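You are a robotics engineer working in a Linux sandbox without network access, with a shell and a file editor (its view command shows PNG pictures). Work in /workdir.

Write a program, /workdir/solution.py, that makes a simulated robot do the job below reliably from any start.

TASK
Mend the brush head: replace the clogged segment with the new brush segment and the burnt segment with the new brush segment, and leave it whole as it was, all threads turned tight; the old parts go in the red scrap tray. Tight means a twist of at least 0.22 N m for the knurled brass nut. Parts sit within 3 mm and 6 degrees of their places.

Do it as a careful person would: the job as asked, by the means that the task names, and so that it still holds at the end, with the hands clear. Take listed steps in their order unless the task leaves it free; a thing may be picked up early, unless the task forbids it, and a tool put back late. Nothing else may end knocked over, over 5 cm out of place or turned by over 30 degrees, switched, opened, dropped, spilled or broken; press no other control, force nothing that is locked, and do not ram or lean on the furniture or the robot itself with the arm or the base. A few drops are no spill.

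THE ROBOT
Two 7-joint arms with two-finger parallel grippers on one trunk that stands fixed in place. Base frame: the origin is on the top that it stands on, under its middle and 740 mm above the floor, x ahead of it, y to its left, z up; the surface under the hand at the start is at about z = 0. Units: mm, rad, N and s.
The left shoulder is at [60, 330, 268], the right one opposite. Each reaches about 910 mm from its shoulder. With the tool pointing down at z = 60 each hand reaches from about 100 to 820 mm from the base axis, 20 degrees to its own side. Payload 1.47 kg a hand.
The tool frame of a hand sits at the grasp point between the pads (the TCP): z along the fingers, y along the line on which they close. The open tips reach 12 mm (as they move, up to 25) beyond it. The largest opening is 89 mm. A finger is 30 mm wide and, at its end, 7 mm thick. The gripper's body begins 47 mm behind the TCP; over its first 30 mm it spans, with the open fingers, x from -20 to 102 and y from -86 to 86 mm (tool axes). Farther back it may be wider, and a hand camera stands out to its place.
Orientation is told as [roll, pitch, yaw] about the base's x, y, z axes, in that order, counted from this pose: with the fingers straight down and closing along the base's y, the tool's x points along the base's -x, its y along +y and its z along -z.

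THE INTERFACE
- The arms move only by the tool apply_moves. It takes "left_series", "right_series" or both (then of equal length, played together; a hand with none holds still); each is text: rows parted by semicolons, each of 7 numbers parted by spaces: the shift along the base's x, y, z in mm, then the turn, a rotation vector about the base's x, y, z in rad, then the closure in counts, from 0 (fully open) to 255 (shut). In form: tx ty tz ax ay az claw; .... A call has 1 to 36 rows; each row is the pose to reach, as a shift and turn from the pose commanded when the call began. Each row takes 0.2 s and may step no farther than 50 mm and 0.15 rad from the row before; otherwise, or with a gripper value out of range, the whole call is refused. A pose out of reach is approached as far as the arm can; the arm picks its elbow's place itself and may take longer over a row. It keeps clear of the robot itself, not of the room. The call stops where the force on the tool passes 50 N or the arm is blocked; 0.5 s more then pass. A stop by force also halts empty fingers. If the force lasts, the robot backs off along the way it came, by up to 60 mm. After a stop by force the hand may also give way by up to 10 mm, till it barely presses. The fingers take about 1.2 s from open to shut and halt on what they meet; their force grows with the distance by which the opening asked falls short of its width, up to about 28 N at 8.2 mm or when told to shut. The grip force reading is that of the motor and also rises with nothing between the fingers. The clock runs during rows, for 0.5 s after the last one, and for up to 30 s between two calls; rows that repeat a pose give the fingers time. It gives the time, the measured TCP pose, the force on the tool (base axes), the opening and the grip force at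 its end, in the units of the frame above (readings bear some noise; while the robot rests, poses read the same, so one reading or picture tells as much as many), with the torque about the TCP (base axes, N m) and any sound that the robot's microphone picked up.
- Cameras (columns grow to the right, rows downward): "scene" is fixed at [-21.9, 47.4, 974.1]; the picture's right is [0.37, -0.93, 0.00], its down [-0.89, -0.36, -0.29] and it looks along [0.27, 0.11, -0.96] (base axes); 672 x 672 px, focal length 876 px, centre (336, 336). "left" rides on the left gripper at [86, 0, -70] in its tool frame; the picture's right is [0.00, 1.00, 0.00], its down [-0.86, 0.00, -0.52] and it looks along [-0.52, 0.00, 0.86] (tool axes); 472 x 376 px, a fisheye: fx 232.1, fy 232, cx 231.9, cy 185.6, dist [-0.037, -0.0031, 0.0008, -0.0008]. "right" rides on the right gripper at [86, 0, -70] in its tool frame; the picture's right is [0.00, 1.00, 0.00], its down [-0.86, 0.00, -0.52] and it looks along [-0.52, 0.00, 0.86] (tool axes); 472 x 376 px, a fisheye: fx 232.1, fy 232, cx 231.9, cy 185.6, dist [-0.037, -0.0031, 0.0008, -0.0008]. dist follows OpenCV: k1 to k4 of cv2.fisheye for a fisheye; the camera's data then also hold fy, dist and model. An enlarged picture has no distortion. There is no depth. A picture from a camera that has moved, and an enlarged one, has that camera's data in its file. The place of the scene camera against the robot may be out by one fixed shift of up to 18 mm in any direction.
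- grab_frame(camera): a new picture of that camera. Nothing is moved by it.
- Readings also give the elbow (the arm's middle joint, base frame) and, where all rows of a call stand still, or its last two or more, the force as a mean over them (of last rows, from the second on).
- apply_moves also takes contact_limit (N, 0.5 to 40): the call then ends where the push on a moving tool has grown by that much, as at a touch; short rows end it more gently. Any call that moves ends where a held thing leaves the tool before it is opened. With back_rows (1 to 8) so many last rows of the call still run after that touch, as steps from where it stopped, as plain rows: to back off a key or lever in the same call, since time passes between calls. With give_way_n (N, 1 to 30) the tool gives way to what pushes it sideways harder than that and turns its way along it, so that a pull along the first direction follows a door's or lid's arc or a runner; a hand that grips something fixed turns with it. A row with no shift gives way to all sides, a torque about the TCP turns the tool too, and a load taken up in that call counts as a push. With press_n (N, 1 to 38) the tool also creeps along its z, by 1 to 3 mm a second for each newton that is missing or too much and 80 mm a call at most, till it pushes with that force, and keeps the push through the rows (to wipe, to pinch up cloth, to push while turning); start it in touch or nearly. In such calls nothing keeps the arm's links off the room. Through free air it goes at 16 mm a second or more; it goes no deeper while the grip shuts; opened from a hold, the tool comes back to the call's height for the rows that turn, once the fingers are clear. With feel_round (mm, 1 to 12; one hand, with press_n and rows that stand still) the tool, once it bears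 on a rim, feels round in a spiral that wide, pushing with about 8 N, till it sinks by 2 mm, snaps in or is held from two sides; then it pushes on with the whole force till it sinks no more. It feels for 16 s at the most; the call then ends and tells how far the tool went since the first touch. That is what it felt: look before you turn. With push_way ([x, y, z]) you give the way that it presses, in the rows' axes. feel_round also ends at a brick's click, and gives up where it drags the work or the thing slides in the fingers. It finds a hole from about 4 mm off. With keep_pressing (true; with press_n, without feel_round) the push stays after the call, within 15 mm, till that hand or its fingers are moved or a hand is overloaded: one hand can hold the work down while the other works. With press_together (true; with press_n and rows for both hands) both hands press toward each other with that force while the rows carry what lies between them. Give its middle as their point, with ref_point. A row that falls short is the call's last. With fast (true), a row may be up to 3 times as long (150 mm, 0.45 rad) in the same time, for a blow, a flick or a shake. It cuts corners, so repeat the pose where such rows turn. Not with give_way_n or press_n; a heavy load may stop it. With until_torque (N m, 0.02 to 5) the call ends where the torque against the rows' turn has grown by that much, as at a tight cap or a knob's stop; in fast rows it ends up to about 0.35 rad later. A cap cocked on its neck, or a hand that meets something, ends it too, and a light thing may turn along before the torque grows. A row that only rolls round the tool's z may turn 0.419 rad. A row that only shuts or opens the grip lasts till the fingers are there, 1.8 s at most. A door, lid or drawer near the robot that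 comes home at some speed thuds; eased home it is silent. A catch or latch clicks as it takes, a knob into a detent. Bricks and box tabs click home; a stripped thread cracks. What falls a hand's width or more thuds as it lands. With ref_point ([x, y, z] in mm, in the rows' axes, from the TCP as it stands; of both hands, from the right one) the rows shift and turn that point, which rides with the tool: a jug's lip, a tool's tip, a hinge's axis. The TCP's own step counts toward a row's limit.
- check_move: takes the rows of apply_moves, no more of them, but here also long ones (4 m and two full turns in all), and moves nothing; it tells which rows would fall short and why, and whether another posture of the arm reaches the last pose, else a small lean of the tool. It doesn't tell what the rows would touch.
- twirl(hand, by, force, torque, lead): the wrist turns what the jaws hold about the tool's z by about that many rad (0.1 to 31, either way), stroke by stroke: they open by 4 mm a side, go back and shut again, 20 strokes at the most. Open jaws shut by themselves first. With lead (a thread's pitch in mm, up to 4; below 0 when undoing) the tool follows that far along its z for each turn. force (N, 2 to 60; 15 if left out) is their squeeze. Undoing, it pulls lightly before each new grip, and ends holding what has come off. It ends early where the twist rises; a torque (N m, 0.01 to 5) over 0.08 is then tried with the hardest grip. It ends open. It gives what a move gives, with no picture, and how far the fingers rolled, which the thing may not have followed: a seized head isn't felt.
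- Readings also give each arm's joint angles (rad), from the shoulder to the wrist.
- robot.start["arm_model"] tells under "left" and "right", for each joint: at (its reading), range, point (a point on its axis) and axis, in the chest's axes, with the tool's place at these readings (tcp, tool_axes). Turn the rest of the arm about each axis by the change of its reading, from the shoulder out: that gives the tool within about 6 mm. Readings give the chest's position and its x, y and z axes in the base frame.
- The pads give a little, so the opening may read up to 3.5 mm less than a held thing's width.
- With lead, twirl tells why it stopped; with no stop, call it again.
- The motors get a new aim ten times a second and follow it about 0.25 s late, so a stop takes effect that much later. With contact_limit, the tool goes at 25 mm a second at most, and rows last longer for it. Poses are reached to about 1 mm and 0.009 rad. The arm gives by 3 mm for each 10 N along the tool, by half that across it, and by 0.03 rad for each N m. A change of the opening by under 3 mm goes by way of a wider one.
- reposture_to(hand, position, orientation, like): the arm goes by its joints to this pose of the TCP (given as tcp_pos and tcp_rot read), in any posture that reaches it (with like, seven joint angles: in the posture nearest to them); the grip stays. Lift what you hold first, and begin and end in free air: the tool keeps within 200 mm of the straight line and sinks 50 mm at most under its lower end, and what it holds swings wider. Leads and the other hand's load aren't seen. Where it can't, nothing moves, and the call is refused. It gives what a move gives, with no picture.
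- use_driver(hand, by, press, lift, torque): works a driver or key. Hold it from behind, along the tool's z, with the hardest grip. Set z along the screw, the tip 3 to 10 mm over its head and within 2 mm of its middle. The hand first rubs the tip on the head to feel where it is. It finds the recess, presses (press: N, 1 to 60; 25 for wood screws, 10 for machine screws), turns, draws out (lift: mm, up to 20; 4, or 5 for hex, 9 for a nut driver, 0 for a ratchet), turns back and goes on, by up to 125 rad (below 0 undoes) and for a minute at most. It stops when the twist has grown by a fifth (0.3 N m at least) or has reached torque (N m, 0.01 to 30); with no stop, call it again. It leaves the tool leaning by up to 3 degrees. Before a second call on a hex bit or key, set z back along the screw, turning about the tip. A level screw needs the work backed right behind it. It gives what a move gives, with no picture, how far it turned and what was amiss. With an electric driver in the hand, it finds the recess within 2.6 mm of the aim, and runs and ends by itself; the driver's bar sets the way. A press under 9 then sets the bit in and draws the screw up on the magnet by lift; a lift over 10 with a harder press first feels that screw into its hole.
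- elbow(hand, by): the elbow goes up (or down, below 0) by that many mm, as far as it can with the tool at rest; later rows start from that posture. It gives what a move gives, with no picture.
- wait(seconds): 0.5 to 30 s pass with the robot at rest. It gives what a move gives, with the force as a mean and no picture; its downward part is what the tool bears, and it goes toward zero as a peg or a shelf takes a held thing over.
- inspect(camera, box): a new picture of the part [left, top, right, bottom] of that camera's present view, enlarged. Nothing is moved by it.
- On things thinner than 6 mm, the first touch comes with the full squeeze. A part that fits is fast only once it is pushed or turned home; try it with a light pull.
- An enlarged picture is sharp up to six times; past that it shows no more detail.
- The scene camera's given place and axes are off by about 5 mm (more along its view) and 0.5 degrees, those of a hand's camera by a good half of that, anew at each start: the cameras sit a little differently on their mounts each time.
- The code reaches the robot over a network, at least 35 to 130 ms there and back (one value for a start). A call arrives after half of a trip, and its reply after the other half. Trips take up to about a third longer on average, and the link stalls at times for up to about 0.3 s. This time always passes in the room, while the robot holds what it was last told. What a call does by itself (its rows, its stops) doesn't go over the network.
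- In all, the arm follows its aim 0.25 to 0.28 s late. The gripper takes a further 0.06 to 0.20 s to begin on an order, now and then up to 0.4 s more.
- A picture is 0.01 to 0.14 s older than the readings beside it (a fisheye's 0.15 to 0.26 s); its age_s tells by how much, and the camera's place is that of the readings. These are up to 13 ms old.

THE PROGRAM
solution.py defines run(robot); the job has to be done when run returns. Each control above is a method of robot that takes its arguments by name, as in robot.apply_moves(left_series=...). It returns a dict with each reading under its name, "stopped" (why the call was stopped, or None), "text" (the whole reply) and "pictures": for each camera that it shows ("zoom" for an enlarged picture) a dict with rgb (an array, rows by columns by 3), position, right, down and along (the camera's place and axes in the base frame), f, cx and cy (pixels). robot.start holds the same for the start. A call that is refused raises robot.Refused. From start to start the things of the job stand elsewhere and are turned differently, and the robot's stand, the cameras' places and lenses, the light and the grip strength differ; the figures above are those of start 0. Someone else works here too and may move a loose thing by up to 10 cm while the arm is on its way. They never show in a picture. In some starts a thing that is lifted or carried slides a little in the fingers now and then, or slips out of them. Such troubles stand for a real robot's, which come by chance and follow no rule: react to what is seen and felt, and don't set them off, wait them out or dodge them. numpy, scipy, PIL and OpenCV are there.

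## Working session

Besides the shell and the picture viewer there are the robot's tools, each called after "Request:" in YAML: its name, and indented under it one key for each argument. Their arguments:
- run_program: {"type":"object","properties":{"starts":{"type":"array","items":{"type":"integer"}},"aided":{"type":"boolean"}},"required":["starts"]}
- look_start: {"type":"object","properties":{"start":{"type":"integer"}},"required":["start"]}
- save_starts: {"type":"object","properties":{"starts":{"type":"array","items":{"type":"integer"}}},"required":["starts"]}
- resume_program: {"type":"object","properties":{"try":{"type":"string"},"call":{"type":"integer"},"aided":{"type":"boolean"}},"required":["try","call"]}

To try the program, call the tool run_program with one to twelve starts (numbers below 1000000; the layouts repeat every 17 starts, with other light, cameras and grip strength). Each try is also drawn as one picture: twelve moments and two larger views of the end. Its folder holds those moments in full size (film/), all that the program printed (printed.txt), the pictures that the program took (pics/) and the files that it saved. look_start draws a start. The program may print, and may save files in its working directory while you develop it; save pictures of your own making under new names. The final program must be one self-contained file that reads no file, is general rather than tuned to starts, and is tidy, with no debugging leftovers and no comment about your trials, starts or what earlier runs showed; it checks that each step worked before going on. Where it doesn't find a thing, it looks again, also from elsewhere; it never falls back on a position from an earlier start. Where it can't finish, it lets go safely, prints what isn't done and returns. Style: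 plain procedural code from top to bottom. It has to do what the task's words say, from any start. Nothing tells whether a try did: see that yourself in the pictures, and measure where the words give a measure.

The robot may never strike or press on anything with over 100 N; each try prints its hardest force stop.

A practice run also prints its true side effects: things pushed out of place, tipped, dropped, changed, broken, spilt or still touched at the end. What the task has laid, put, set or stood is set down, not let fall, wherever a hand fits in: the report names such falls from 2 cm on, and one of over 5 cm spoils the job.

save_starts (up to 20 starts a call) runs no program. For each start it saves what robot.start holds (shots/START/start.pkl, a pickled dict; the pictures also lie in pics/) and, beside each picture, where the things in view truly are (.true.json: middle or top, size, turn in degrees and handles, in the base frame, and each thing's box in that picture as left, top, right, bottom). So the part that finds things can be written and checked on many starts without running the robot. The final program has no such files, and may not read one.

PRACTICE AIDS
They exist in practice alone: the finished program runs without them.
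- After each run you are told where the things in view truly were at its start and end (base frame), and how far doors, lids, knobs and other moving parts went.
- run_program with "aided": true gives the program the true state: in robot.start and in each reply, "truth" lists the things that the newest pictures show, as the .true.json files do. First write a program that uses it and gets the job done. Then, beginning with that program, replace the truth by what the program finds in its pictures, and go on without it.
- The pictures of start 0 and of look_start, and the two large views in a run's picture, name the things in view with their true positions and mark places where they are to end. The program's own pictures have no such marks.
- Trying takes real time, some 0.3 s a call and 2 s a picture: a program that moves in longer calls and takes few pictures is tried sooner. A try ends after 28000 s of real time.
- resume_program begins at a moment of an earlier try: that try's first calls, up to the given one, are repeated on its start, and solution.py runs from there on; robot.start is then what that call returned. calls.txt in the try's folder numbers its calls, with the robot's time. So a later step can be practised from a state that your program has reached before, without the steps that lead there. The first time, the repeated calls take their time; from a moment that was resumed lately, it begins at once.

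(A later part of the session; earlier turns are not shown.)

View /workdir/pics/m0.png

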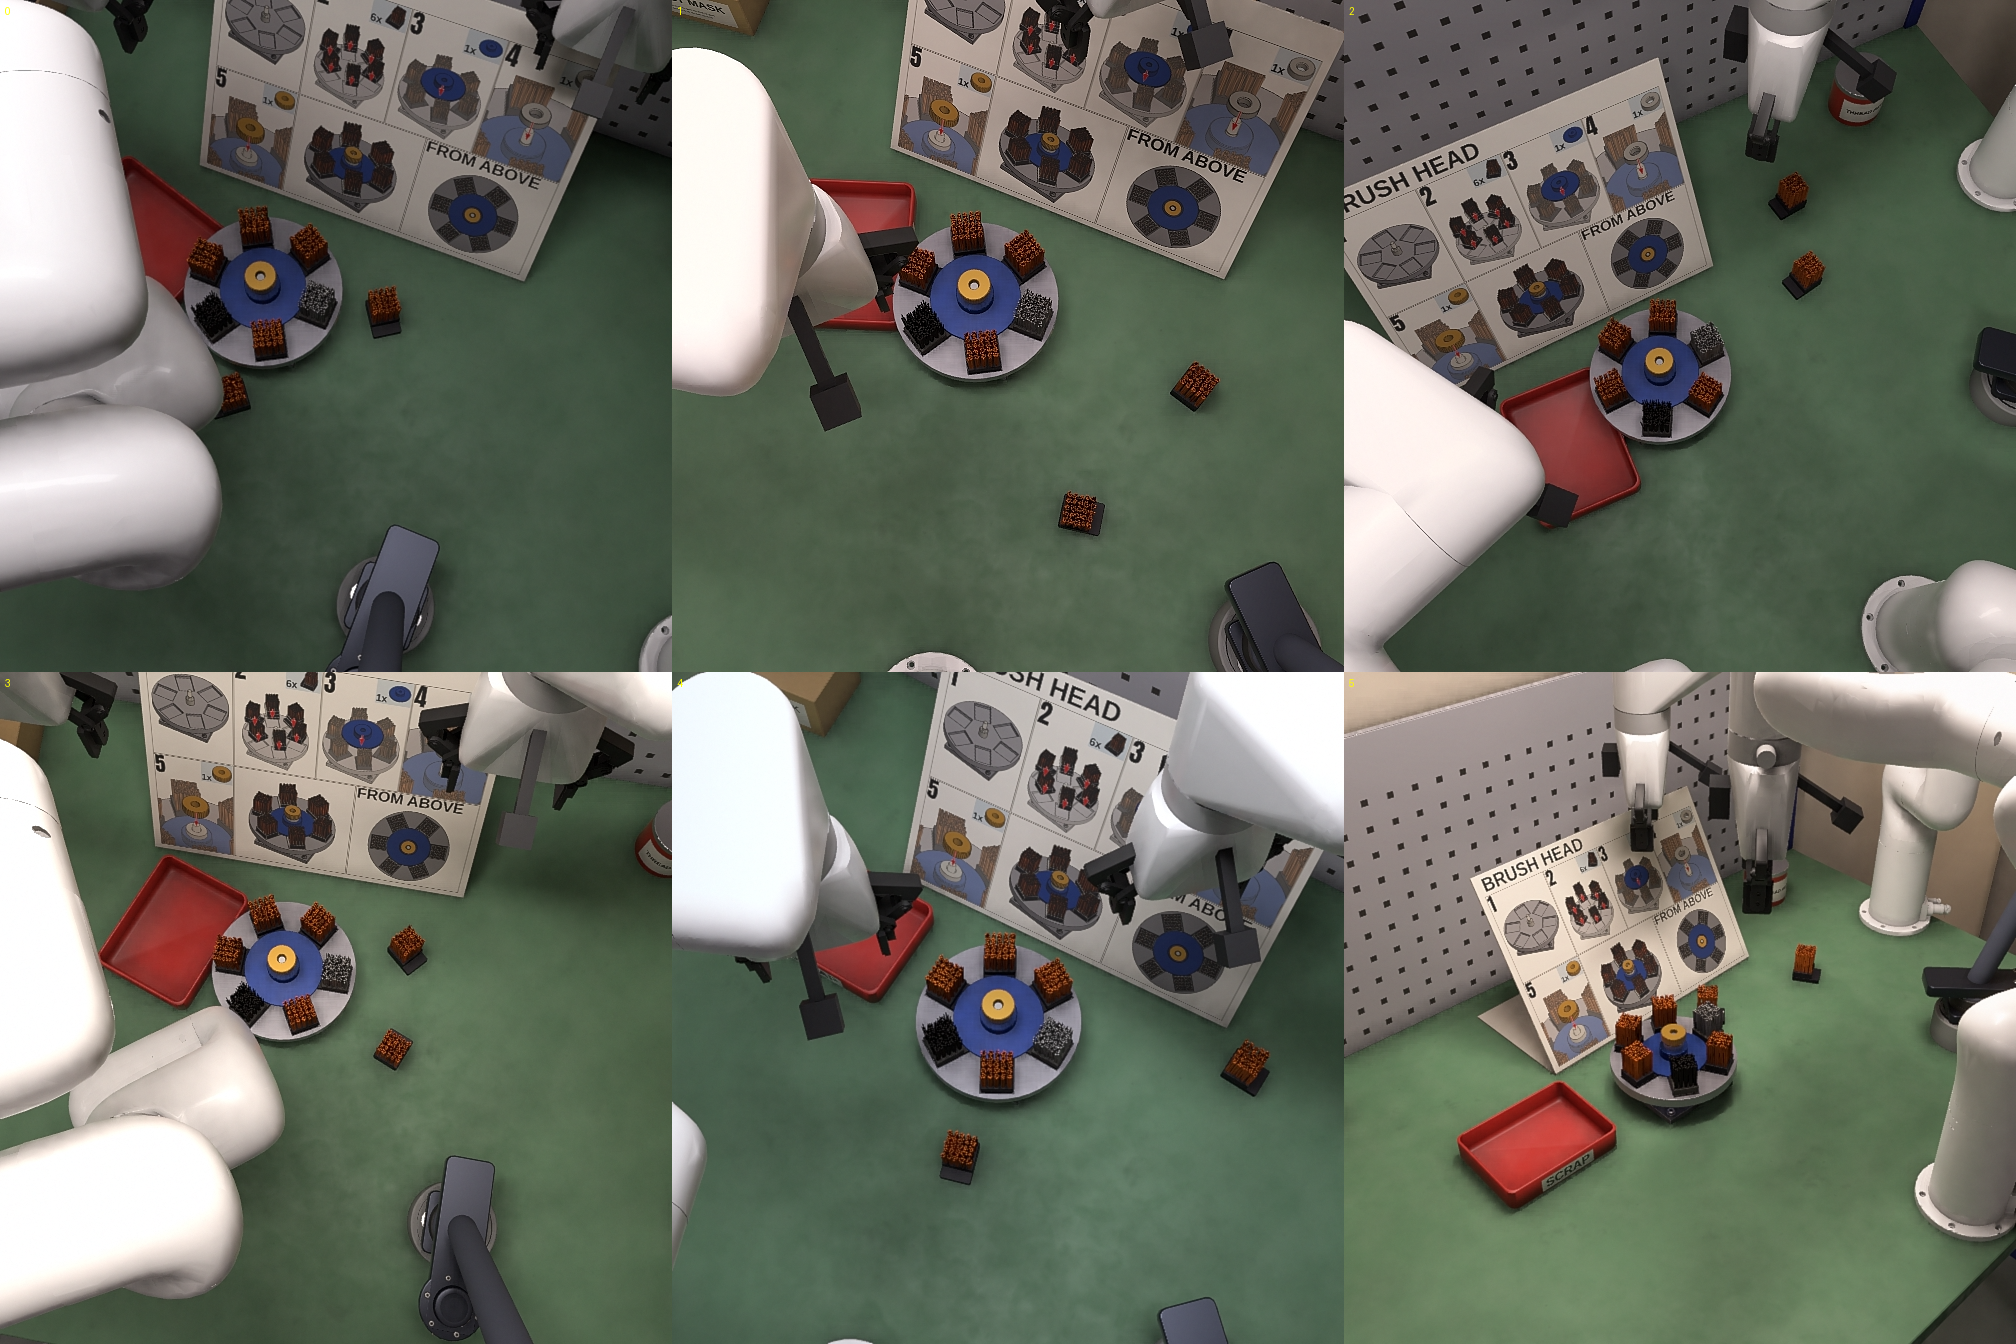

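View /workdir/pics/m1.png

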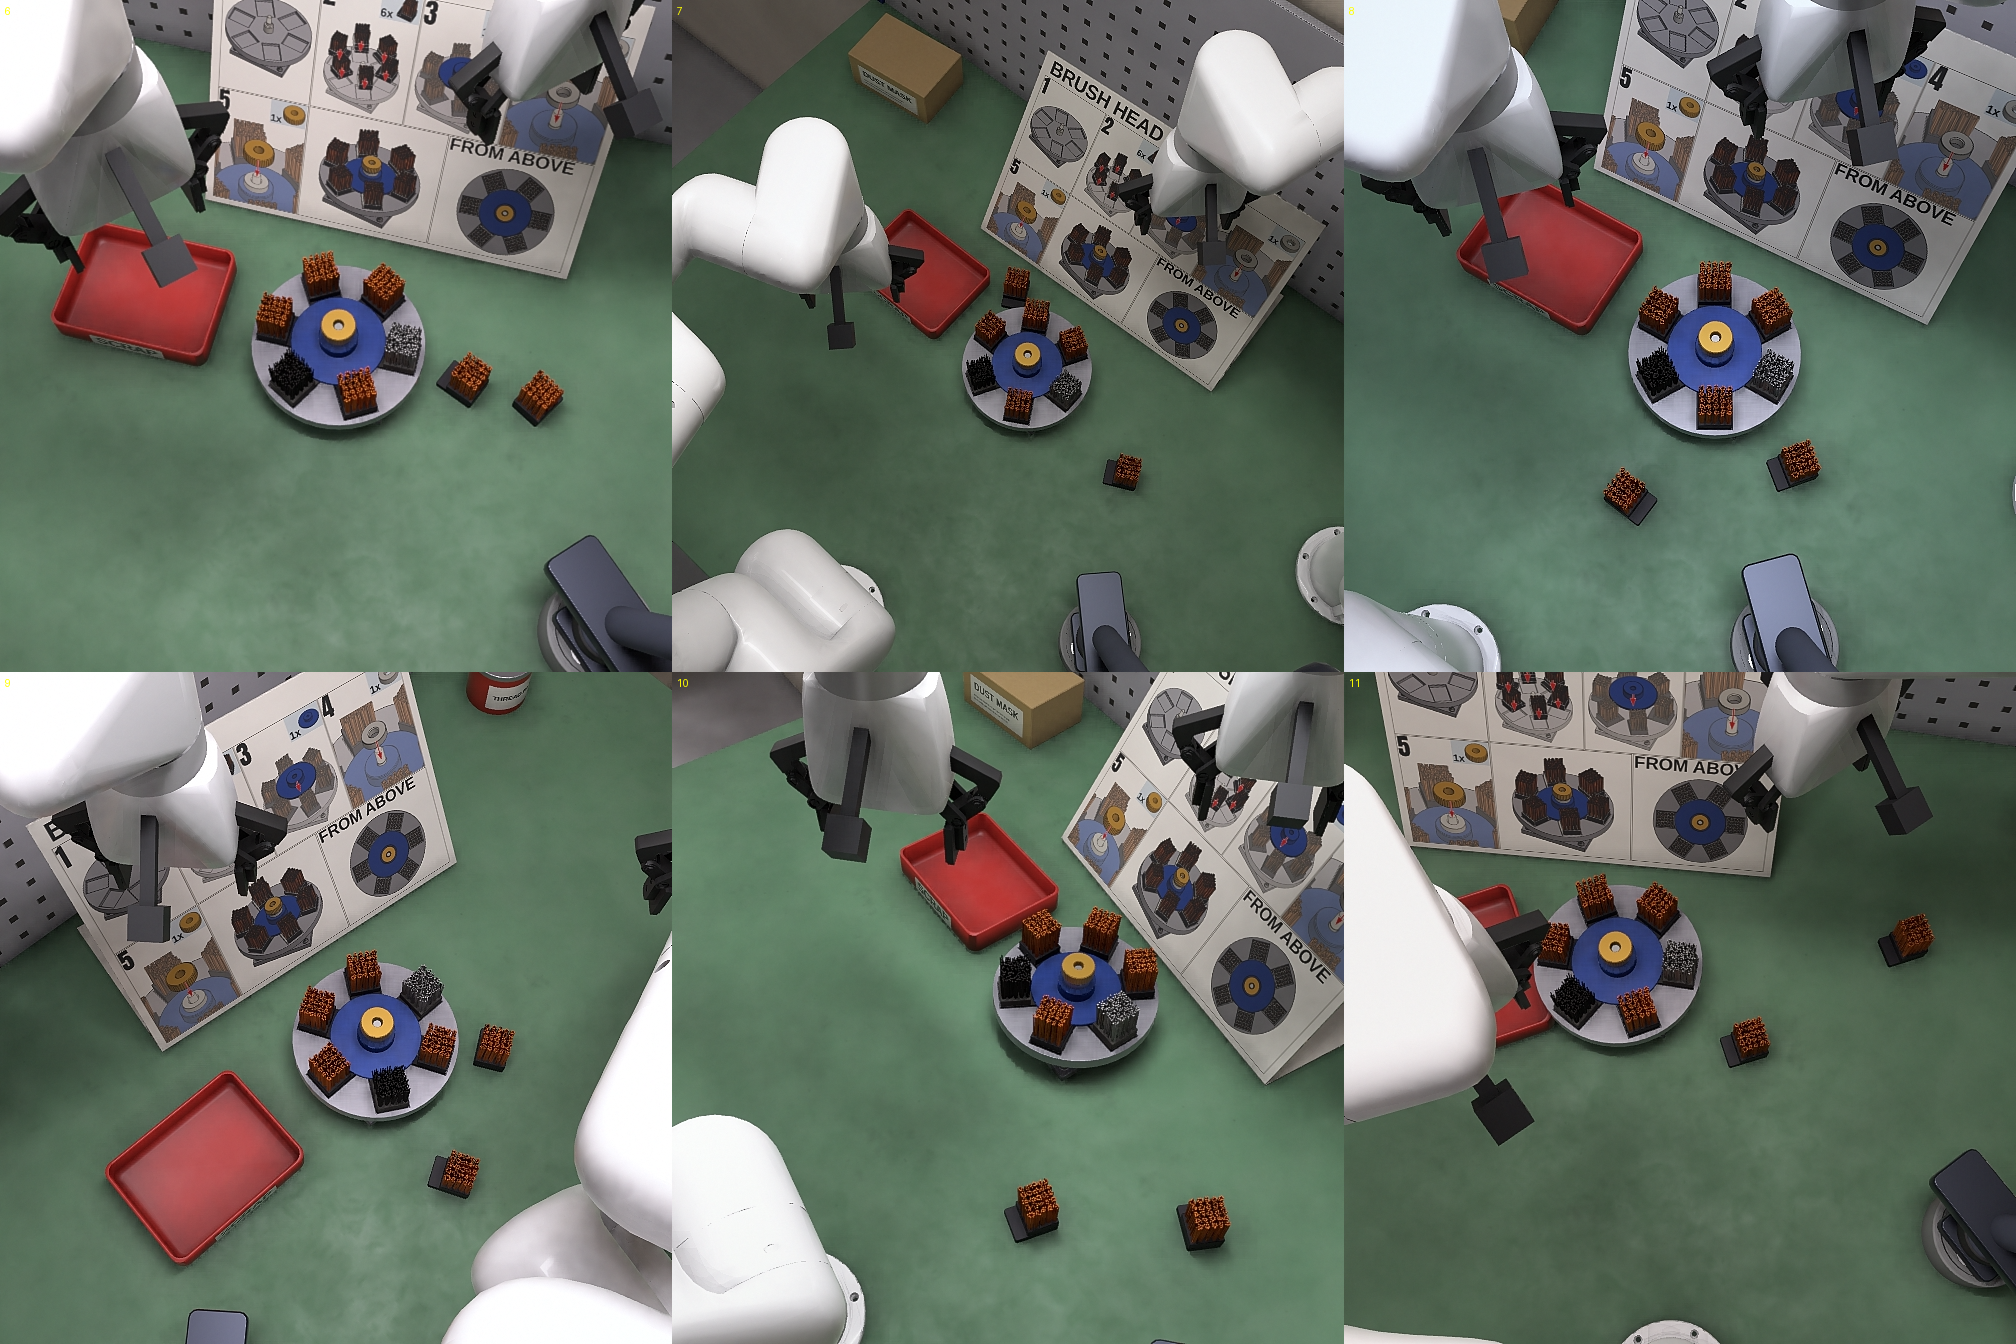

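View /workdir/pics/m2.png

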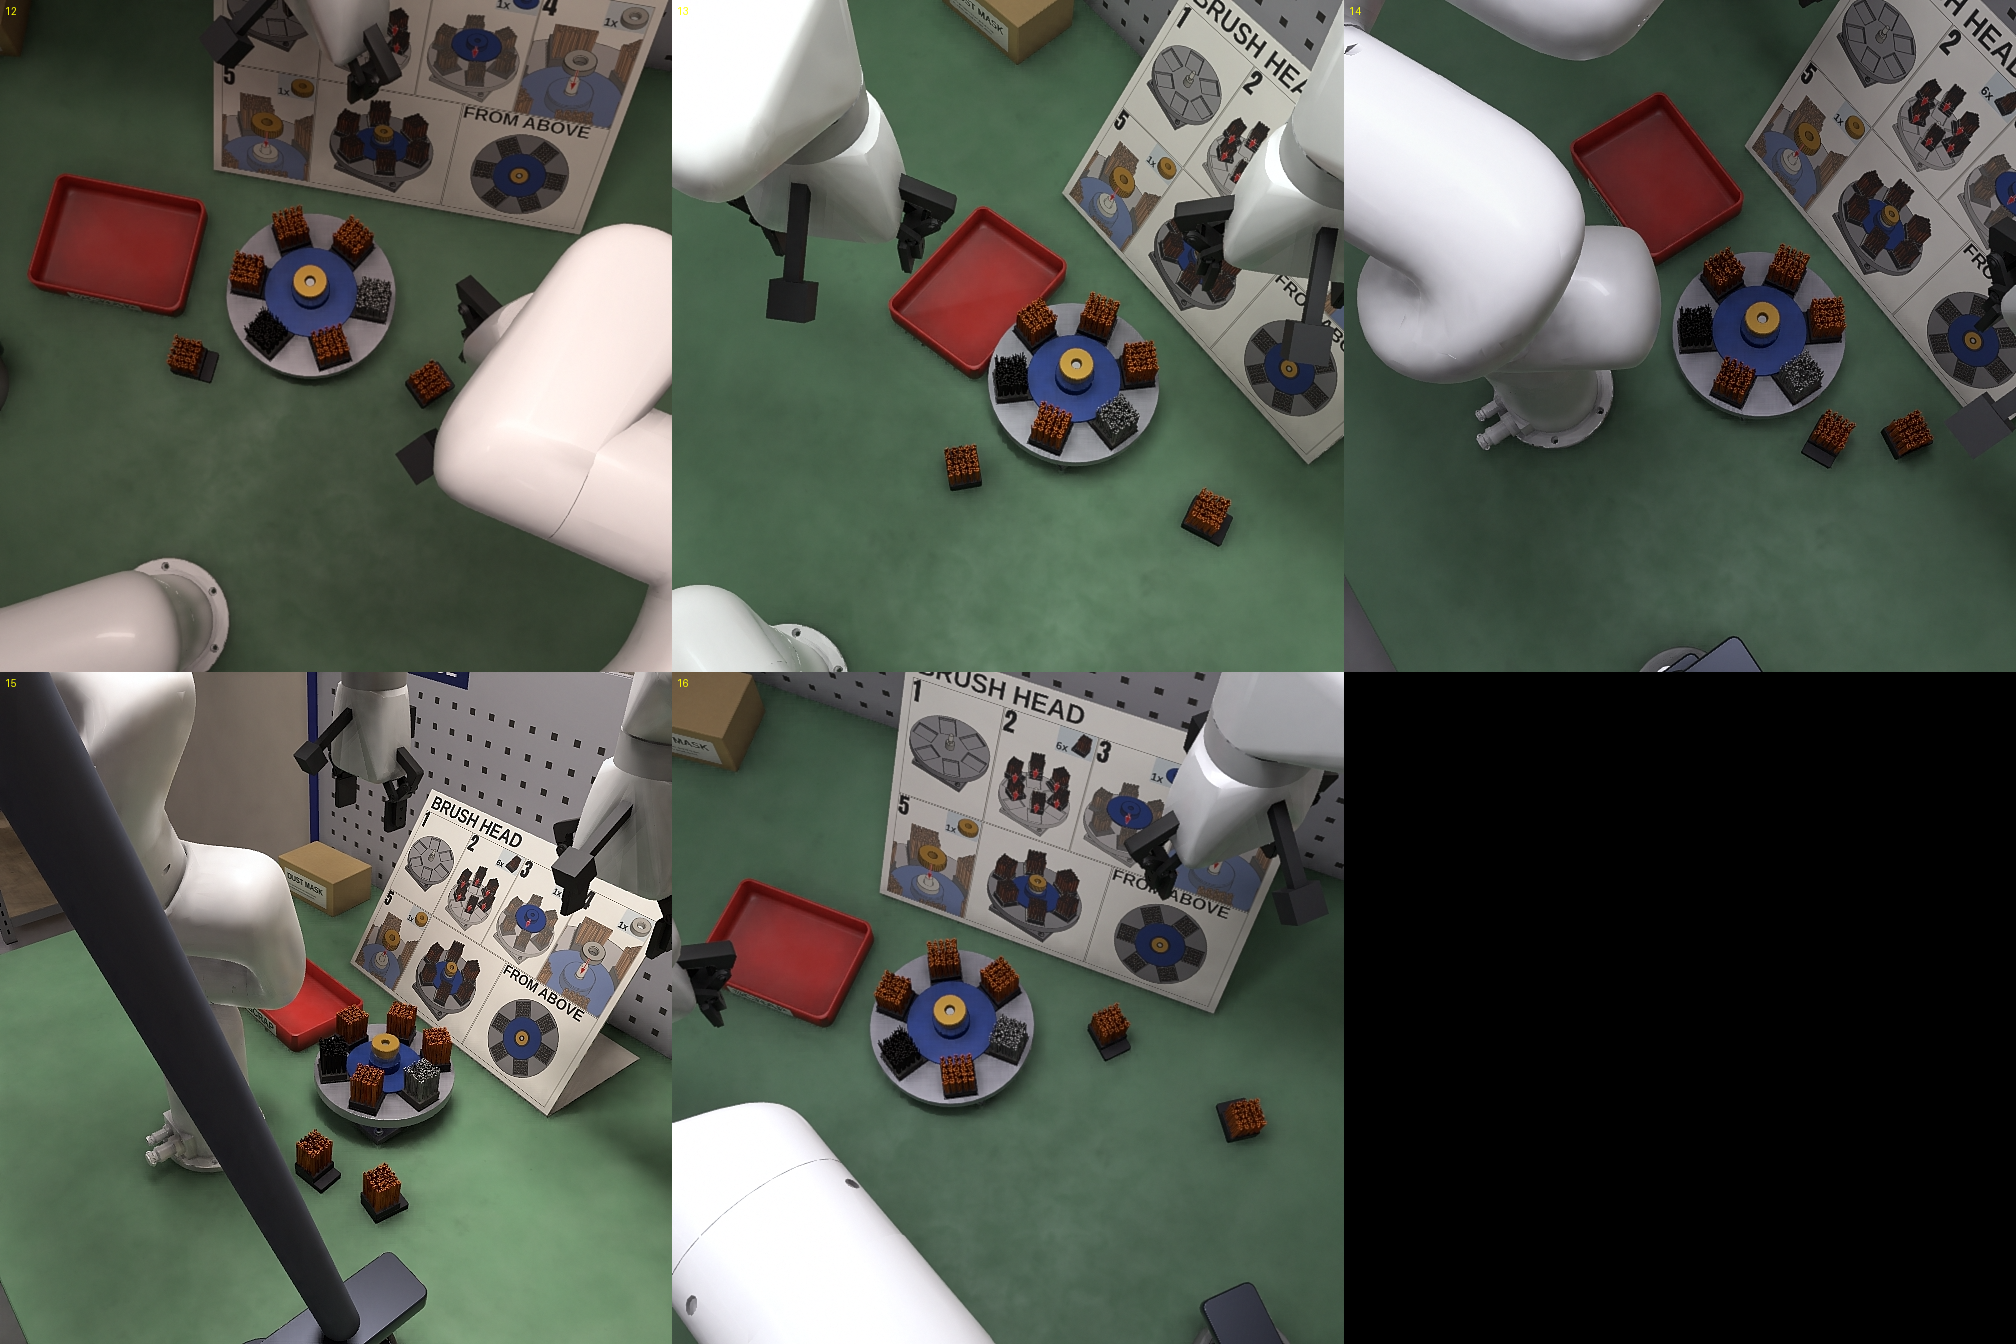

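```bash
cd /workdir; cat > summ.py <<'E'
import json,pickle,sys
for s in range(17):
    st=pickle.load(open(f'shots/{s}/start.pkl','rb'))
    T={}
    for c in ['scene','left','right']:
        for t in json.load(open(f'shots/{s}/pics/000_{c}.true.json'))['things']:
            p=tuple(t.get('centre',t.get('top')))
            T[(t['name'],p)]=t
    print('==',s,'L',st['left_tcp_pos'],st['left_tcp_rot'],'R',st['right_tcp_pos'],'cam',st['pictures']['scene']['position'], st['chest position'])
    out=[]
    n=0
    for (nm,p),t in sorted(T.items()):
        if nm=='brush segment' and p[2]>40: n+=1; continue
        if nm in('steel washer','red scrap tray'): continue
        out.append(f"{nm.split()[0]}{[int(x) for x in p]}@{t['yaw']:.0f}"+(f"{[int(x) for x in t['size']]}" if s<3 or nm.split()[0] in ('brush','clamp') else ''))
    print('  ',n,' '.join(out))
E
python3 summ.py
```

```text
== 0 L [333.4, 417.2, 369.6] [0.0, 0.0, 0.0] R [510.8, 3.5, 278.6] cam [-21.9  47.4 974.1] [-0.0, -0.0, 268.0]
   4 brush[142, 244, 26]@-51[44, 34, 52] brush[300, 116, 26]@34[44, 34, 52] burnt[213, 280, 72]@150[44, 34, 52] clamp[265, 250, 63]@-90[97, 97, 18] clogged[265, 190, 72]@-90[44, 34, 52] knurled[265, 250, 88]@-90[34, 34, 16] leaflet[498, 189, 133]@-89[420, 193, 265] scrap[283, 413, 18]@-107[170, 130, 35] thread[535, -220, 35]@-95[82, 82, 70]
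== 1 L [375.8, 270.3, 328.3] [0.0, 0.0, 0.0] R [505.6, -42.7, 350.4] cam [138.3 220.4 949.6] [0.0, 0.1, 268.0]
   4 brush[185, 113, 26]@55[44, 34, 52] brush[264, -57, 26]@119[44, 34, 52] burnt[419, 189, 72]@105[44, 34, 52] clamp[435, 131, 63]@-135[97, 97, 18] clogged[393, 88, 72]@-135[44, 34, 52] knurled[435, 131, 88]@-135[34, 34, 16] leaflet[582, -66, 133]@-136[420, 193, 265] scrap[548, 236, 18]@-25[170, 130, 35]
== 2 L [520.9, 363.3, 314.9] [0.0, 0.0, 0.0] R [377.6, -103.2, 292.4] cam [316.5 416.5 946.3] [0.1, 0.0, 267.9]
   4 brush[296, -70, 26]@-127[44, 34, 52] brush[347, -187, 26]@-130[44, 34, 52] burnt[419, 189, 72]@105[44, 34, 52] clamp[435, 131, 63]@-135[97, 97, 18] clogged[393, 88, 72]@-135[44, 34, 52] knurled[435, 131, 88]@-135[34, 34, 16] leaflet[636, 25, 133]@-135[420, 193, 265] scrap[517, 247, 18]@-49[170, 130, 35] thread[293, -392, 35]@-140[82, 82, 70]
== 3 L [351.9, 461.0, 371.1] [0.0, 0.0, 0.0] R [388.0, 53.1, 346.3] cam [ 14.4 144.1 958.5] [-0.1, 0.1, 267.9]
   4 brush[199, 99, 26]@158[44, 34, 52] brush[325, 101, 26]@48[44, 34, 52] burnt[213, 280, 72]@150 clamp[265, 250, 63]@-90[97, 97, 18] clogged[265, 190, 72]@-90 knurled[265, 250, 88]@-90 leaflet[514, 250, 133]@-90 scrap[299, 402, 18]@161 thread[535, -220, 35]@-95
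== 4 L [397.2, 237.6, 316.4] [0.0, 0.0, 0.0] R [387.0, -58.8, 294.9] cam [ 66.9 170.9 994.6] [-0.1, 0.0, 268.1]
   4 brush[269, 170, 26]@-28[44, 34, 52] brush[289, -157, 26]@42[44, 34, 52] burnt[384, 153, 72]@105 clamp[400, 95, 63]@-135[97, 97, 18] clogged[357, 53, 72]@-135 knurled[400, 95, 88]@-135 leaflet[555, -61, 133]@-131 scrap[569, 237, 18]@-135
== 5 L [337.8, 198.4, 373.8] [0.0, 0.0, 0.0] R [487.3, -91.3, 289.6] cam [ 388.2 1101.6  898.9] [-0.0, -0.0, 267.8]
   4 brush[229, -139, 26]@-12[44, 34, 52] brush[385, -21, 26]@2[44, 34, 52] burnt[419, 189, 72]@105 clamp[435, 131, 63]@-135[97, 97, 18] clogged[393, 88, 72]@-135 knurled[435, 131, 88]@-135 leaflet[536, -95, 133]@-132 thread[293, -392, 35]@-140
== 6 L [415.4, 204.0, 345.2] [0.0, 0.0, 0.0] R [371.1, -125.3, 314.9] cam [ 45.7 256.6 930.1] [-0.1, 0.1, 268.0]
   4 brush[216, -95, 26]@103[44, 34, 52] brush[274, -38, 26]@-159[44, 34, 52] burnt[349, 118, 72]@105 clamp[364, 60, 63]@-135[97, 97, 18] clogged[322, 18, 72]@-135 knurled[364, 60, 88]@-135 leaflet[534, -127, 133]@-135 scrap[534, 202, 18]@-135
== 7 L [382.0, 261.8, 285.9] [0.0, 0.0, 0.0] R [445.2, -126.7, 291.4] cam [ -85.9  122.  1237.7] [-0.0, 0.0, 268.0]
   4 brush[215, -56, 26]@-109[44, 34, 52] brush[495, 65, 26]@-17[44, 34, 52] burnt[349, 118, 72]@105 clamp[364, 60, 63]@-135[97, 97, 18] clogged[322, 18, 72]@-135 knurled[364, 60, 88]@-135 leaflet[538, -110, 133]@-133 scrap[534, 202, 18]@-135
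== 8 L [364.2, 144.2, 326.7] [0.0, 0.0, 0.0] R [376.6, -106.3, 342.2] cam [ -3.1  91.5 961.2] [-0.0, 0.1, 268.0]
   4 brush[164, -59, 26]@-85[44, 34, 52] brush[175, 109, 26]@39[44, 34, 52] burnt[278, 47, 72]@105 clamp[293, -11, 63]@-135[97, 97, 18] clogged[251, -53, 72]@-135 knurled[293, -11, 88]@-135 leaflet[492, -158, 133]@-132 scrap[463, 131, 18]@-135
== 9 L [389.9, 36.1, 334.1] [0.0, 0.0, 0.0] R [406.0, -398.3, 310.2] cam [  8.8 -98.2 971.7] [0.1, 0.1, 268.1]
   4 brush[229, -219, 26]@-105[44, 34, 52] brush[375, -262, 26]@168[44, 34, 52] burnt[306, -146, 72]@-165 clamp[364, -131, 63]@-45[97, 97, 18] clogged[407, -173, 72]@-45 knurled[364, -131, 88]@-45 leaflet[558, 2, 133]@-51 scrap[223, 39, 18]@-45
== 10 L [363.7, 286.0, 319.3] [0.0, 0.0, 0.0] R [462.8, -4.9, 308.8] cam [-129.3  109.3  828.5] [0.0, -0.0, 267.9]
   4 brush[192, 138, 26]@-60[44, 34, 52] brush[214, -22, 26]@-162[44, 34, 52] burnt[419, 189, 72]@105 clamp[435, 131, 63]@-135[97, 97, 18] clogged[393, 88, 72]@-135 knurled[435, 131, 88]@-135 leaflet[607, -24, 133]@-141 scrap[605, 272, 18]@-135
== 11 L [355.3, 296.6, 363.0] [0.0, 0.0, 0.0] R [389.0, -45.3, 300.4] cam [121.8 274.4 965.4] [-0.1, 0.1, 268.1]
   4 brush[282, -142, 26]@-107[44, 34, 52] brush[292, 69, 26]@-108[44, 34, 52] burnt[419, 189, 72]@105 clamp[435, 131, 63]@-135[97, 97, 18] clogged[393, 88, 72]@-135 knurled[435, 131, 88]@-135 leaflet[645, 20, 133]@-131 scrap[526, 259, 18]@164 thread[293, -392, 35]@-140
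== 12 L [462.2, -21.4, 296.3] [0.0, 0.0, 0.001] R [410.8, -350.0, 309.6] cam [ 240.3 -366.2  982.6] [-0.1, -0.0, 268.1]
   4 brush[223, -116, 26]@132[44, 34, 52] brush[422, -275, 26]@-179[44, 34, 52] burnt[306, -146, 72]@-165 clamp[364, -131, 63]@-45[97, 97, 18] clogged[407, -173, 72]@-45 knurled[364, -131, 88]@-45 leaflet[576, -12, 133]@-44 scrap[223, 39, 18]@-45
== 13 L [366.6, 282.6, 346.9] [0.0, 0.0, 0.0] R [389.8, -37.3, 335.6] cam [ 47.8 121.7 936.8] [0.0, 0.1, 268.0]
   4 brush[283, -59, 26]@70[44, 34, 52] brush[303, 198, 26]@-162[44, 34, 52] burnt[384, 153, 72]@105 clamp[400, 95, 63]@-135[97, 97, 18] clogged[357, 53, 72]@-135 knurled[400, 95, 88]@-135 leaflet[575, -80, 133]@-135 scrap[504, 213, 18]@150
== 14 L [430.3, 474.4, 277.0] [0.0, 0.0, 0.0] R [316.1, 53.2, 377.5] cam [ 41.8  69.8 923.4] [-0.2, 0.0, 268.0]
   4 brush[263, 123, 26]@25[44, 34, 52] brush[337, 80, 26]@170[44, 34, 52] burnt[213, 280, 72]@150 clamp[265, 250, 63]@-90[97, 97, 18] clogged[265, 190, 72]@-90 dust[535, 730, 35]@-84 knurled[265, 250, 88]@-90 leaflet[497, 245, 133]@-89 scrap[285, 470, 18]@-90
== 15 L [380.4, 428.3, 308.6] [0.0, 0.0, 0.0] R [385.9, 67.3, 311.2] cam [-190.3 -235.2  676.3] [-0.1, 0.0, 267.8]
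   4 brush[122, 199, 26]@98[44, 34, 52] brush[155, 120, 26]@171[44, 34, 52] burnt[213, 280, 72]@150 clamp[265, 250, 63]@-90[97, 97, 18] clogged[265, 190, 72]@-90 dust[535, 730, 35]@-84 knurled[265, 250, 88]@-90 leaflet[510, 299, 133]@-92 scrap[285, 470, 18]@-90 thread[535, -220, 35]@-95
== 16 L [412.9, 365.4, 347.2] [0.0, 0.0, 0.0] R [380.7, -92.0, 342.8] cam [ 92.5 210.4 995.6] [-0.2, 0.1, 268.1]
   4 brush[226, -119, 26]@170[44, 34, 52] brush[367, -31, 26]@3[44, 34, 52] burnt[419, 189, 72]@105 clamp[435, 131, 63]@-135[97, 97, 18] clogged[393, 88, 72]@-135 knurled[435, 131, 88]@-135 leaflet[563, -72, 133]@-135 scrap[605, 272, 18]@-135 thread[293, -392, 35]@-140
```

```bash
cd /workdir; mkdir -p dev; cat > dev/base.py <<'E'
import numpy as np, pickle, cv2
from scipy.spatial.transform import Rotation as Rot
R0 = np.diag([-1.0, 1.0, -1.0])
S = {}
def turn_of(rpy):
    return Rot.from_euler('xyz', rpy)
def note(r):
    S['r'] = r
    if r.get('stopped'): print('  STOP', r['stopped'])
    return r
def pose(h):
    r = S['r']
    return np.array(r[h+'_tcp_pos'], float), turn_of(r[h+'_tcp_rot'])
def go(robot, h, p, rpy=None, claw=None, step=40, rstep=0.14, **kw):
    p0, q0 = S['cmd'][h]
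    q1 = q0 if rpy is None else turn_of(rpy)
    if claw is not None: S['claw'][h] = claw
    d = np.array(p, float) - p0
    v = (q1*q0.inv()).as_rotvec()
    n = max(1, int(np.ceil(max(np.linalg.norm(d)/step, np.linalg.norm(v)/rstep))))
    if n > 36:
        go(robot, h, p0+d/2, (Rot.from_rotvec(v/2)*q0).as_euler('xyz'), None, step, rstep, **kw)
        return go(robot, h, p, q1.as_euler('xyz'), None, step, rstep, **kw)
    rows = ';'.join(' '.join('%.4f' % x for x in np.r_[d*k/n, v*k/n]) + ' %d' % S['claw'][h] for k in range(1, n+1))
    r = note(robot.apply_moves(**{h+'_series': rows}, **kw))
    S['cmd'][h] = pose(h) if r['stopped'] else (np.array(p, float), q1)
    return r
def init(robot):
    S['r'] = robot.start
    S['cmd'] = {h: pose(h) for h in ('left', 'right')}
    S['claw'] = {'left': 0, 'right': 0}
    S['n'] = 0
def keep(name, pic):
    pickle.dump(pic, open(name+'.pkl', 'wb'))
E
cat dev/base.py > solution.py; cat >> solution.py <<'E'
def run(robot):
    init(robot)
    print([m for m in dir(robot) if not m.startswith('_')])
    h='left'
    r=go(robot,h,[330,250,260]); print(r['text']); print(r.keys(), r['pictures'].keys())
    r=robot.grab_frame(camera='left'); print(r['text']); print(r.keys(), r['pictures'].keys())
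    r=robot.inspect(camera='left',box=[100,150,400,376]); print(r['text']); print({k:(v.shape if k=='rgb' else v) for k,v in r['pictures']['zoom'].items()})
    r=go(robot,h,[265,250,180]); print(r['text'])
    r=robot.inspect(camera='left',box=[132,60,332,260]); print({k:(v.shape if k=='rgb' else v) for k,v in r['pictures']['zoom'].items()})
    r=robot.inspect(camera='left',box=[192,120,272,200]); print({k:(v.shape if k=='rgb' else v) for k,v in r['pictures']['zoom'].items()})
    r=go(robot,h,[330,450,330]); print(r['text'])
    r=robot.inspect(camera='scene',box=[200,0,480,280]); print({k:(v.shape if k=='rgb' else v) for k,v in r['pictures']['zoom'].items()})
    r=robot.inspect(camera='scene',box=[170,190,420,440])
E
```

```text
(no output)
```

Request:
run_program:
  starts: [0]
  aided: true

```text
start 0: the program ran to its end; ended at 6 s after 9 calls; force stops 0; side effects: none; picture: runs/002_start0/film.png
truly, at the start (base frame, mm): brush segment middle [142.0, 244.0, 26.0], turned -51.0 degrees; brush segment middle [317.0, 220.0, 72.0], turned -30.0 degrees; brush segment middle [317.0, 280.0, 72.0], turned 30.0 degrees; brush segment middle [265.0, 310.0, 72.0], turned 90.0 degrees; brush segment middle [300.0, 116.0, 26.0], turned 34.0 degrees; brush segment middle [213.0, 220.0, 72.0], turned -150.0 degrees; clamp disc middle [265.0, 250.0, 63.0], turned -90.0 degrees; steel washer middle [265.0, 250.0, 76.0], turned -90.0 degrees; knurled brass nut middle [265.0, 250.0, 88.0], turned -90.0 degrees; clogged segment middle [265.0, 190.0, 72.0], turned -90.0 degrees; burnt segment middle [213.0, 280.0, 72.0], turned 150.0 degrees; red scrap tray top [283.0, 413.0, 4.0], turned -107.0 degrees; leaflet middle [498.0, 189.0,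 133.0], turned -89.0 degrees; thread paste tin middle [535.0, -220.0, 35.0], turned -95.0 degrees; scrap tray middle [283.0, 413.0, 18.0], turned -107.0 degrees
truly, at the end (base frame, mm): brush segment middle [142.0, 244.0, 26.0], turned -51.0 degrees; brush segment middle [317.0, 220.0, 72.0], turned -30.0 degrees; brush segment middle [317.0, 280.0, 72.0], turned 30.0 degrees; brush segment middle [265.0, 310.0, 72.0], turned 90.0 degrees; brush segment middle [300.0, 116.0, 26.0], turned 34.0 degrees; brush segment middle [213.0, 220.0, 72.0], turned -150.0 degrees; clamp disc middle [265.0, 250.0, 63.0], turned -90.0 degrees; steel washer middle [265.0, 250.0, 76.0], turned -90.0 degrees; knurled brass nut middle [265.0, 250.0, 88.0], turned -90.0 degrees; clogged segment middle [265.0, 190.0, 72.0], turned -90.0 degrees; burnt segment middle [213.0, 280.0, 72.0], turned 150.0 degrees; red scrap tray top [283.0, 413.0, 4.0], turned -107.0 degrees; leaflet middle [498.0, 189.0, 133.0], turned -89.0 degrees; scrap tray middle [283.0, 413.0, 18.0], turned -107.0 degrees; thread paste tin middle [535.0, -220.0, 35.0], turned -95.0 degrees
8.6]), 'right': array([0.0019, 1.    , 0.0016]), 'down': array([ 0.8561, -0.0025,  0.5169]), 'along': array([ 5.169e-01,  3.000e-04, -8.561e-01]), 'f': 151.1, 'cx': 147.8, 'cy': 147.8, 'age_s': 0.219, 'rgb': (472, 472, 3)}
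time: 2.9
left_tcp_pos: [266.0, 250.7, 179.8]
left_tcp_rot: [0.0, -0.002, 0.0]
left_ft_force: [0.5, -0.2, -0.2]
left_wrist_torque: [-0.02, 0.01, 0.01]
left_opening: 88.9
left_grasp_force: 0.0
left_joint angles: [-0.506, -1.229, 0.73, 2.833, 0.684, 1.463, 2.841]
left_elbow: [-152.4, 170.6, 404.6]
right_tcp_pos: [510.8, 3.5, 278.6]
right_tcp_rot: [0.0, 0.0, 0.0]
right_ft_force: [0.7, -0.1, -0.2]
right_wrist_torque: [-0.01, 0.0, 0.01]
right_opening: 88.6
right_grasp_force: 0.2
right_joint angles: [0.351, 0.304, 0.344, 1.527, -0.105, 1.328, -2.436]
right_elbow: [179.7, -267.8, 533.2]
left joints allow a turn about the tool's z of: [6.283, 0.0]
chest position: [-0.0, -0.0, 268.0]
chest axes: [[1.0, 0.0, 0.0], [0.0, 1.0, 0.0], [0.0, 0.0, 1.0]]
{'position': array([179.2, 250.4, 249.4]), 'right': array([1.3e-03, 1.0e+00, 1.0e-04]), 'down': array([ 0.8556, -0.0012,  0.5176]), 'along': array([ 5.176e-01, -7.000e-04, -8.556e-01]), 'f': 445.1, 'cx': 235.6, 'cy': 303.9, 'age_s': 0.235, 'rgb': (472, 472, 3)}
{'position': array([179.4, 250.4, 249.6]), 'right': array([1.5e-03, 1.0e+00, 1.0e-04]), 'down': array([ 0.8557, -0.0014,  0.5175]), 'along': array([ 5.175e-01, -8.000e-04, -8.557e-01]), 'f': 1313.4, 'cx': 235.0, 'cy': 387.9, 'age_s': 0.215, 'rgb': (472, 472, 3)}
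time: 5.9
left_tcp_pos: [329.1, 447.0, 329.6]
left_tcp_rot: [0.0, 0.0, 0.0]
left_ft_force: [1.0, -0.2, -0.5]
left_wrist_torque: [-0.03, -0.01, -0.01]
left_opening: 88.9
left_grasp_force: 0.0
left_joint angles: [-0.927, -0.691, 0.356, 2.302, 0.225, 1.499, 2.478]
left_elbow: [-18.0, 203.1, 521.2]
right_tcp_pos: [510.8, 3.5, 278.5]
right_tcp_rot: [0.0, 0.0, 0.0]
right_ft_force: [0.2, 0.6, -0.1]
right_wrist_torque: [-0.03, 0.01, 0.01]
right_opening: 88.6
right_grasp_force: 0.1
right_joint angles: [0.351, 0.304, 0.344, 1.527, -0.103, 1.328, -2.436]
right_elbow: [179.7, -267.8, 533.2]
left joints allow a turn about the tool's z of: [6.283, -1.745]
chest position: [-0.0, -0.0, 268.0]
chest axes: [[1.0, 0.0, 0.0], [0.0, 1.0, 0.0], [0.0, 0.0, 1.0]]
{'position': array([-21.9,  47.4, 974.1]), 'right': array([ 0.3746, -0.9272,  0.    ]), 'down': array([-0.8862, -0.3581, -0.2939]), 'along': array([ 0.2725,  0.1101, -0.9559]), 'f': 2103.0, 'cx': 326.4, 'cy': 806.4, 'age_s': 0.052, 'rgb': (672, 672, 3)}
```

```bash
cd /workdir; ls -R runs/002_start0; cat runs/002_start0/calls.txt; head -c 3500 runs/002_start0/printed.txt
```

```text
runs/002_start0:
calls.txt
film
film.png
pics
printed.txt
solution.py

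runs/002_start0/film:
00_0s.png
01_0s.png
02_0s.png
03_6s.png
04_6s.png
05_6s.png
06_6s.png
07_6s.png
08_6s.png
09_6s.png
10_6s.png
11_6s.png

runs/002_start0/pics:
000_left.json
000_left.png
000_right.json
000_right.png
000_scene.json
000_scene.png
002_left.json
002_left.png
003_zoom.json
003_zoom.png
005_zoom.json
005_zoom.png
006_zoom.json
006_zoom.png
009_zoom.json
009_zoom.png
010_zoom.json
010_zoom.png
1 1.6 s apply_moves
2 1.6 s grab_frame
3 1.7 s inspect
4 2.9 s apply_moves
5 3.0 s inspect
6 3.1 s inspect
7 5.9 s apply_moves
8 5.9 s inspect
9 6.0 s inspect
['Refused', 'start']
time: 1.6
left_tcp_pos: [330.6, 250.6, 259.7]
left_tcp_rot: [0.003, 0.0, 0.0]
left_ft_force: [0.7, 0.8, 0.1]
left_wrist_torque: [-0.03, 0.02, -0.02]
left_opening: 88.9
left_grasp_force: 0.0
left_joint angles: [-0.738, -0.991, 0.719, 2.494, 0.581, 1.513, 2.813]
left_elbow: [-82.4, 153.4, 461.0]
right_tcp_pos: [510.8, 3.5, 278.6]
right_tcp_rot: [0.0, 0.0, 0.0]
right_ft_force: [-0.2, 0.1, 0.5]
right_wrist_torque: [0.0, -0.01, 0.03]
right_opening: 88.6
right_grasp_force: 0.1
right_joint angles: [0.351, 0.304, 0.344, 1.527, -0.105, 1.328, -2.436]
right_elbow: [179.7, -267.8, 533.2]
left joints allow a turn about the tool's z of: [6.283, -0.349]
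chest position: [-0.0, -0.0, 268.0]
chest axes: [[1.0, 0.0, 0.0], [0.0, 1.0, 0.0], [0.0, 0.0, 1.0]]
dict_keys(['stopped', 'text', 'time', 'left_tcp_pos', 'left_tcp_rot', 'left_ft_force', 'left_wrist_torque', 'left_opening', 'left_grasp_force', 'left_joint angles', 'left_elbow', 'right_tcp_pos', 'right_tcp_rot', 'right_ft_force', 'right_wrist_torque', 'right_opening', 'right_grasp_force', 'right_joint angles', 'right_elbow', "left joints allow a turn about the tool's z of", 'chest position', 'chest axes', 'truth', 'pictures']) dict_keys([])
taken
dict_keys(['stopped', 'text', 'taken', 'truth', 'pictures']) dict_keys(['left'])
0.65 times; it has an f, cx and cy of its own
{'position': array([244.1, 249.9, 328.6]), 'right': array([0.0019, 1.    , 0.0016]), 'down': array([ 0.8561, -0.0025,  0.5169]), 'along': array([ 5.169e-01,  3.000e-04, -8.561e-01]), 'f': 151.1, 'cx': 147.8, 'cy': 147.8, 'age_s': 0.219, 'rgb': (472, 472, 3)}
time: 2.9
left_tcp_pos: [266.0, 250.7, 179.8]
left_tcp_rot: [0.0, -0.002, 0.0]
left_ft_force: [0.5, -0.2, -0.2]
left_wrist_torque: [-0.02, 0.01, 0.01]
left_opening: 88.9
left_grasp_force: 0.0
left_joint angles: [-0.506, -1.229, 0.73, 2.833, 0.684, 1.463, 2.841]
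left_elbow: [-152.4, 170.6, 404.6]
right_tcp_pos: [510.8, 3.5, 278.6]
right_tcp_rot: [0.0, 0.0, 0.0]
right_ft_force: [0.7, -0.1, -0.2]
right_wrist_torque: [-0.01, 0.0, 0.01]
right_opening: 88.6
right_grasp_force: 0.2
right_joint angles: [0.351, 0.304, 0.344, 1.527, -0.105, 1.328, -2.436]
right_elbow: [179.7, -267.8, 533.2]
left joints allow a turn about the tool's z of: [6.283, 0.0]
chest position: [-0.0, -0.0, 268.0]
chest axes: [[1.0, 0.0, 0.0], [0.0, 1.0, 0.0], [0.0, 0.0, 1.0]]
{'position': array([179.2, 250.4, 249.4]), 'right': array([1.3e-03, 1.0e+00, 1.0e-04]), 'down': array([ 0.8556, -0.0012,  0.5176]), 'along': array([ 5.176e-01, -7.000e-04, -8.556e-01]), 'f': 445.1, 'cx': 235.6, 'cy': 303.9, 'age_s': 0.235, 'rgb': (472, 472, 3)}
{'position': array([179.4, 250.4, 249.6]), 'right': array([1.5e-03, 1.0e+00, 1.0e-04]), 'down': array([ 0.8557, -0.0014,  0.5175]), 'along': array([ 5.175e-01, -8.000e-04, -8.557e-01]), 'f': 1313.4, 'cx': 235.0, 'cy': 387.9, 'age_s': 0.215, 'rgb': (472, 472, 3)}
time: 5.9
left_tcp_pos: [329.1, 447.0, 329.6]
left_tcp_rot: [0.0, 0.0, 0.0]
left_ft_force: [1.0, -0.2, -0.5]
left_wrist_torque: [-0.03, -0.01, -0.01]
left_opening: 88.9
left_grasp_force: 0.0
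left_joint angles: [-0.927, -0.691, 0.356, 2.302, 0.225, 1.499, 2.478]
left_elbow: [-18.0, 203.1, 521.2]
right_tcp_pos: [510.8, 3.5, 278.5]
right_tcp_rot: [0.0, 0.0, 0.0]
right_ft_force: [0.2, 0.6, -0.1]
right_wrist_torque: [-0.03, 0.01, 0.01]
right_opening: 88.6
right_grasp_force: 0.1
right_joint angles: [0.351, 0.304, 0.344, 1.527, -0.103, 1.328, -2.436]
right_elbow: [179.7, -267.8, 533.2]
left joints allow a turn about the
```

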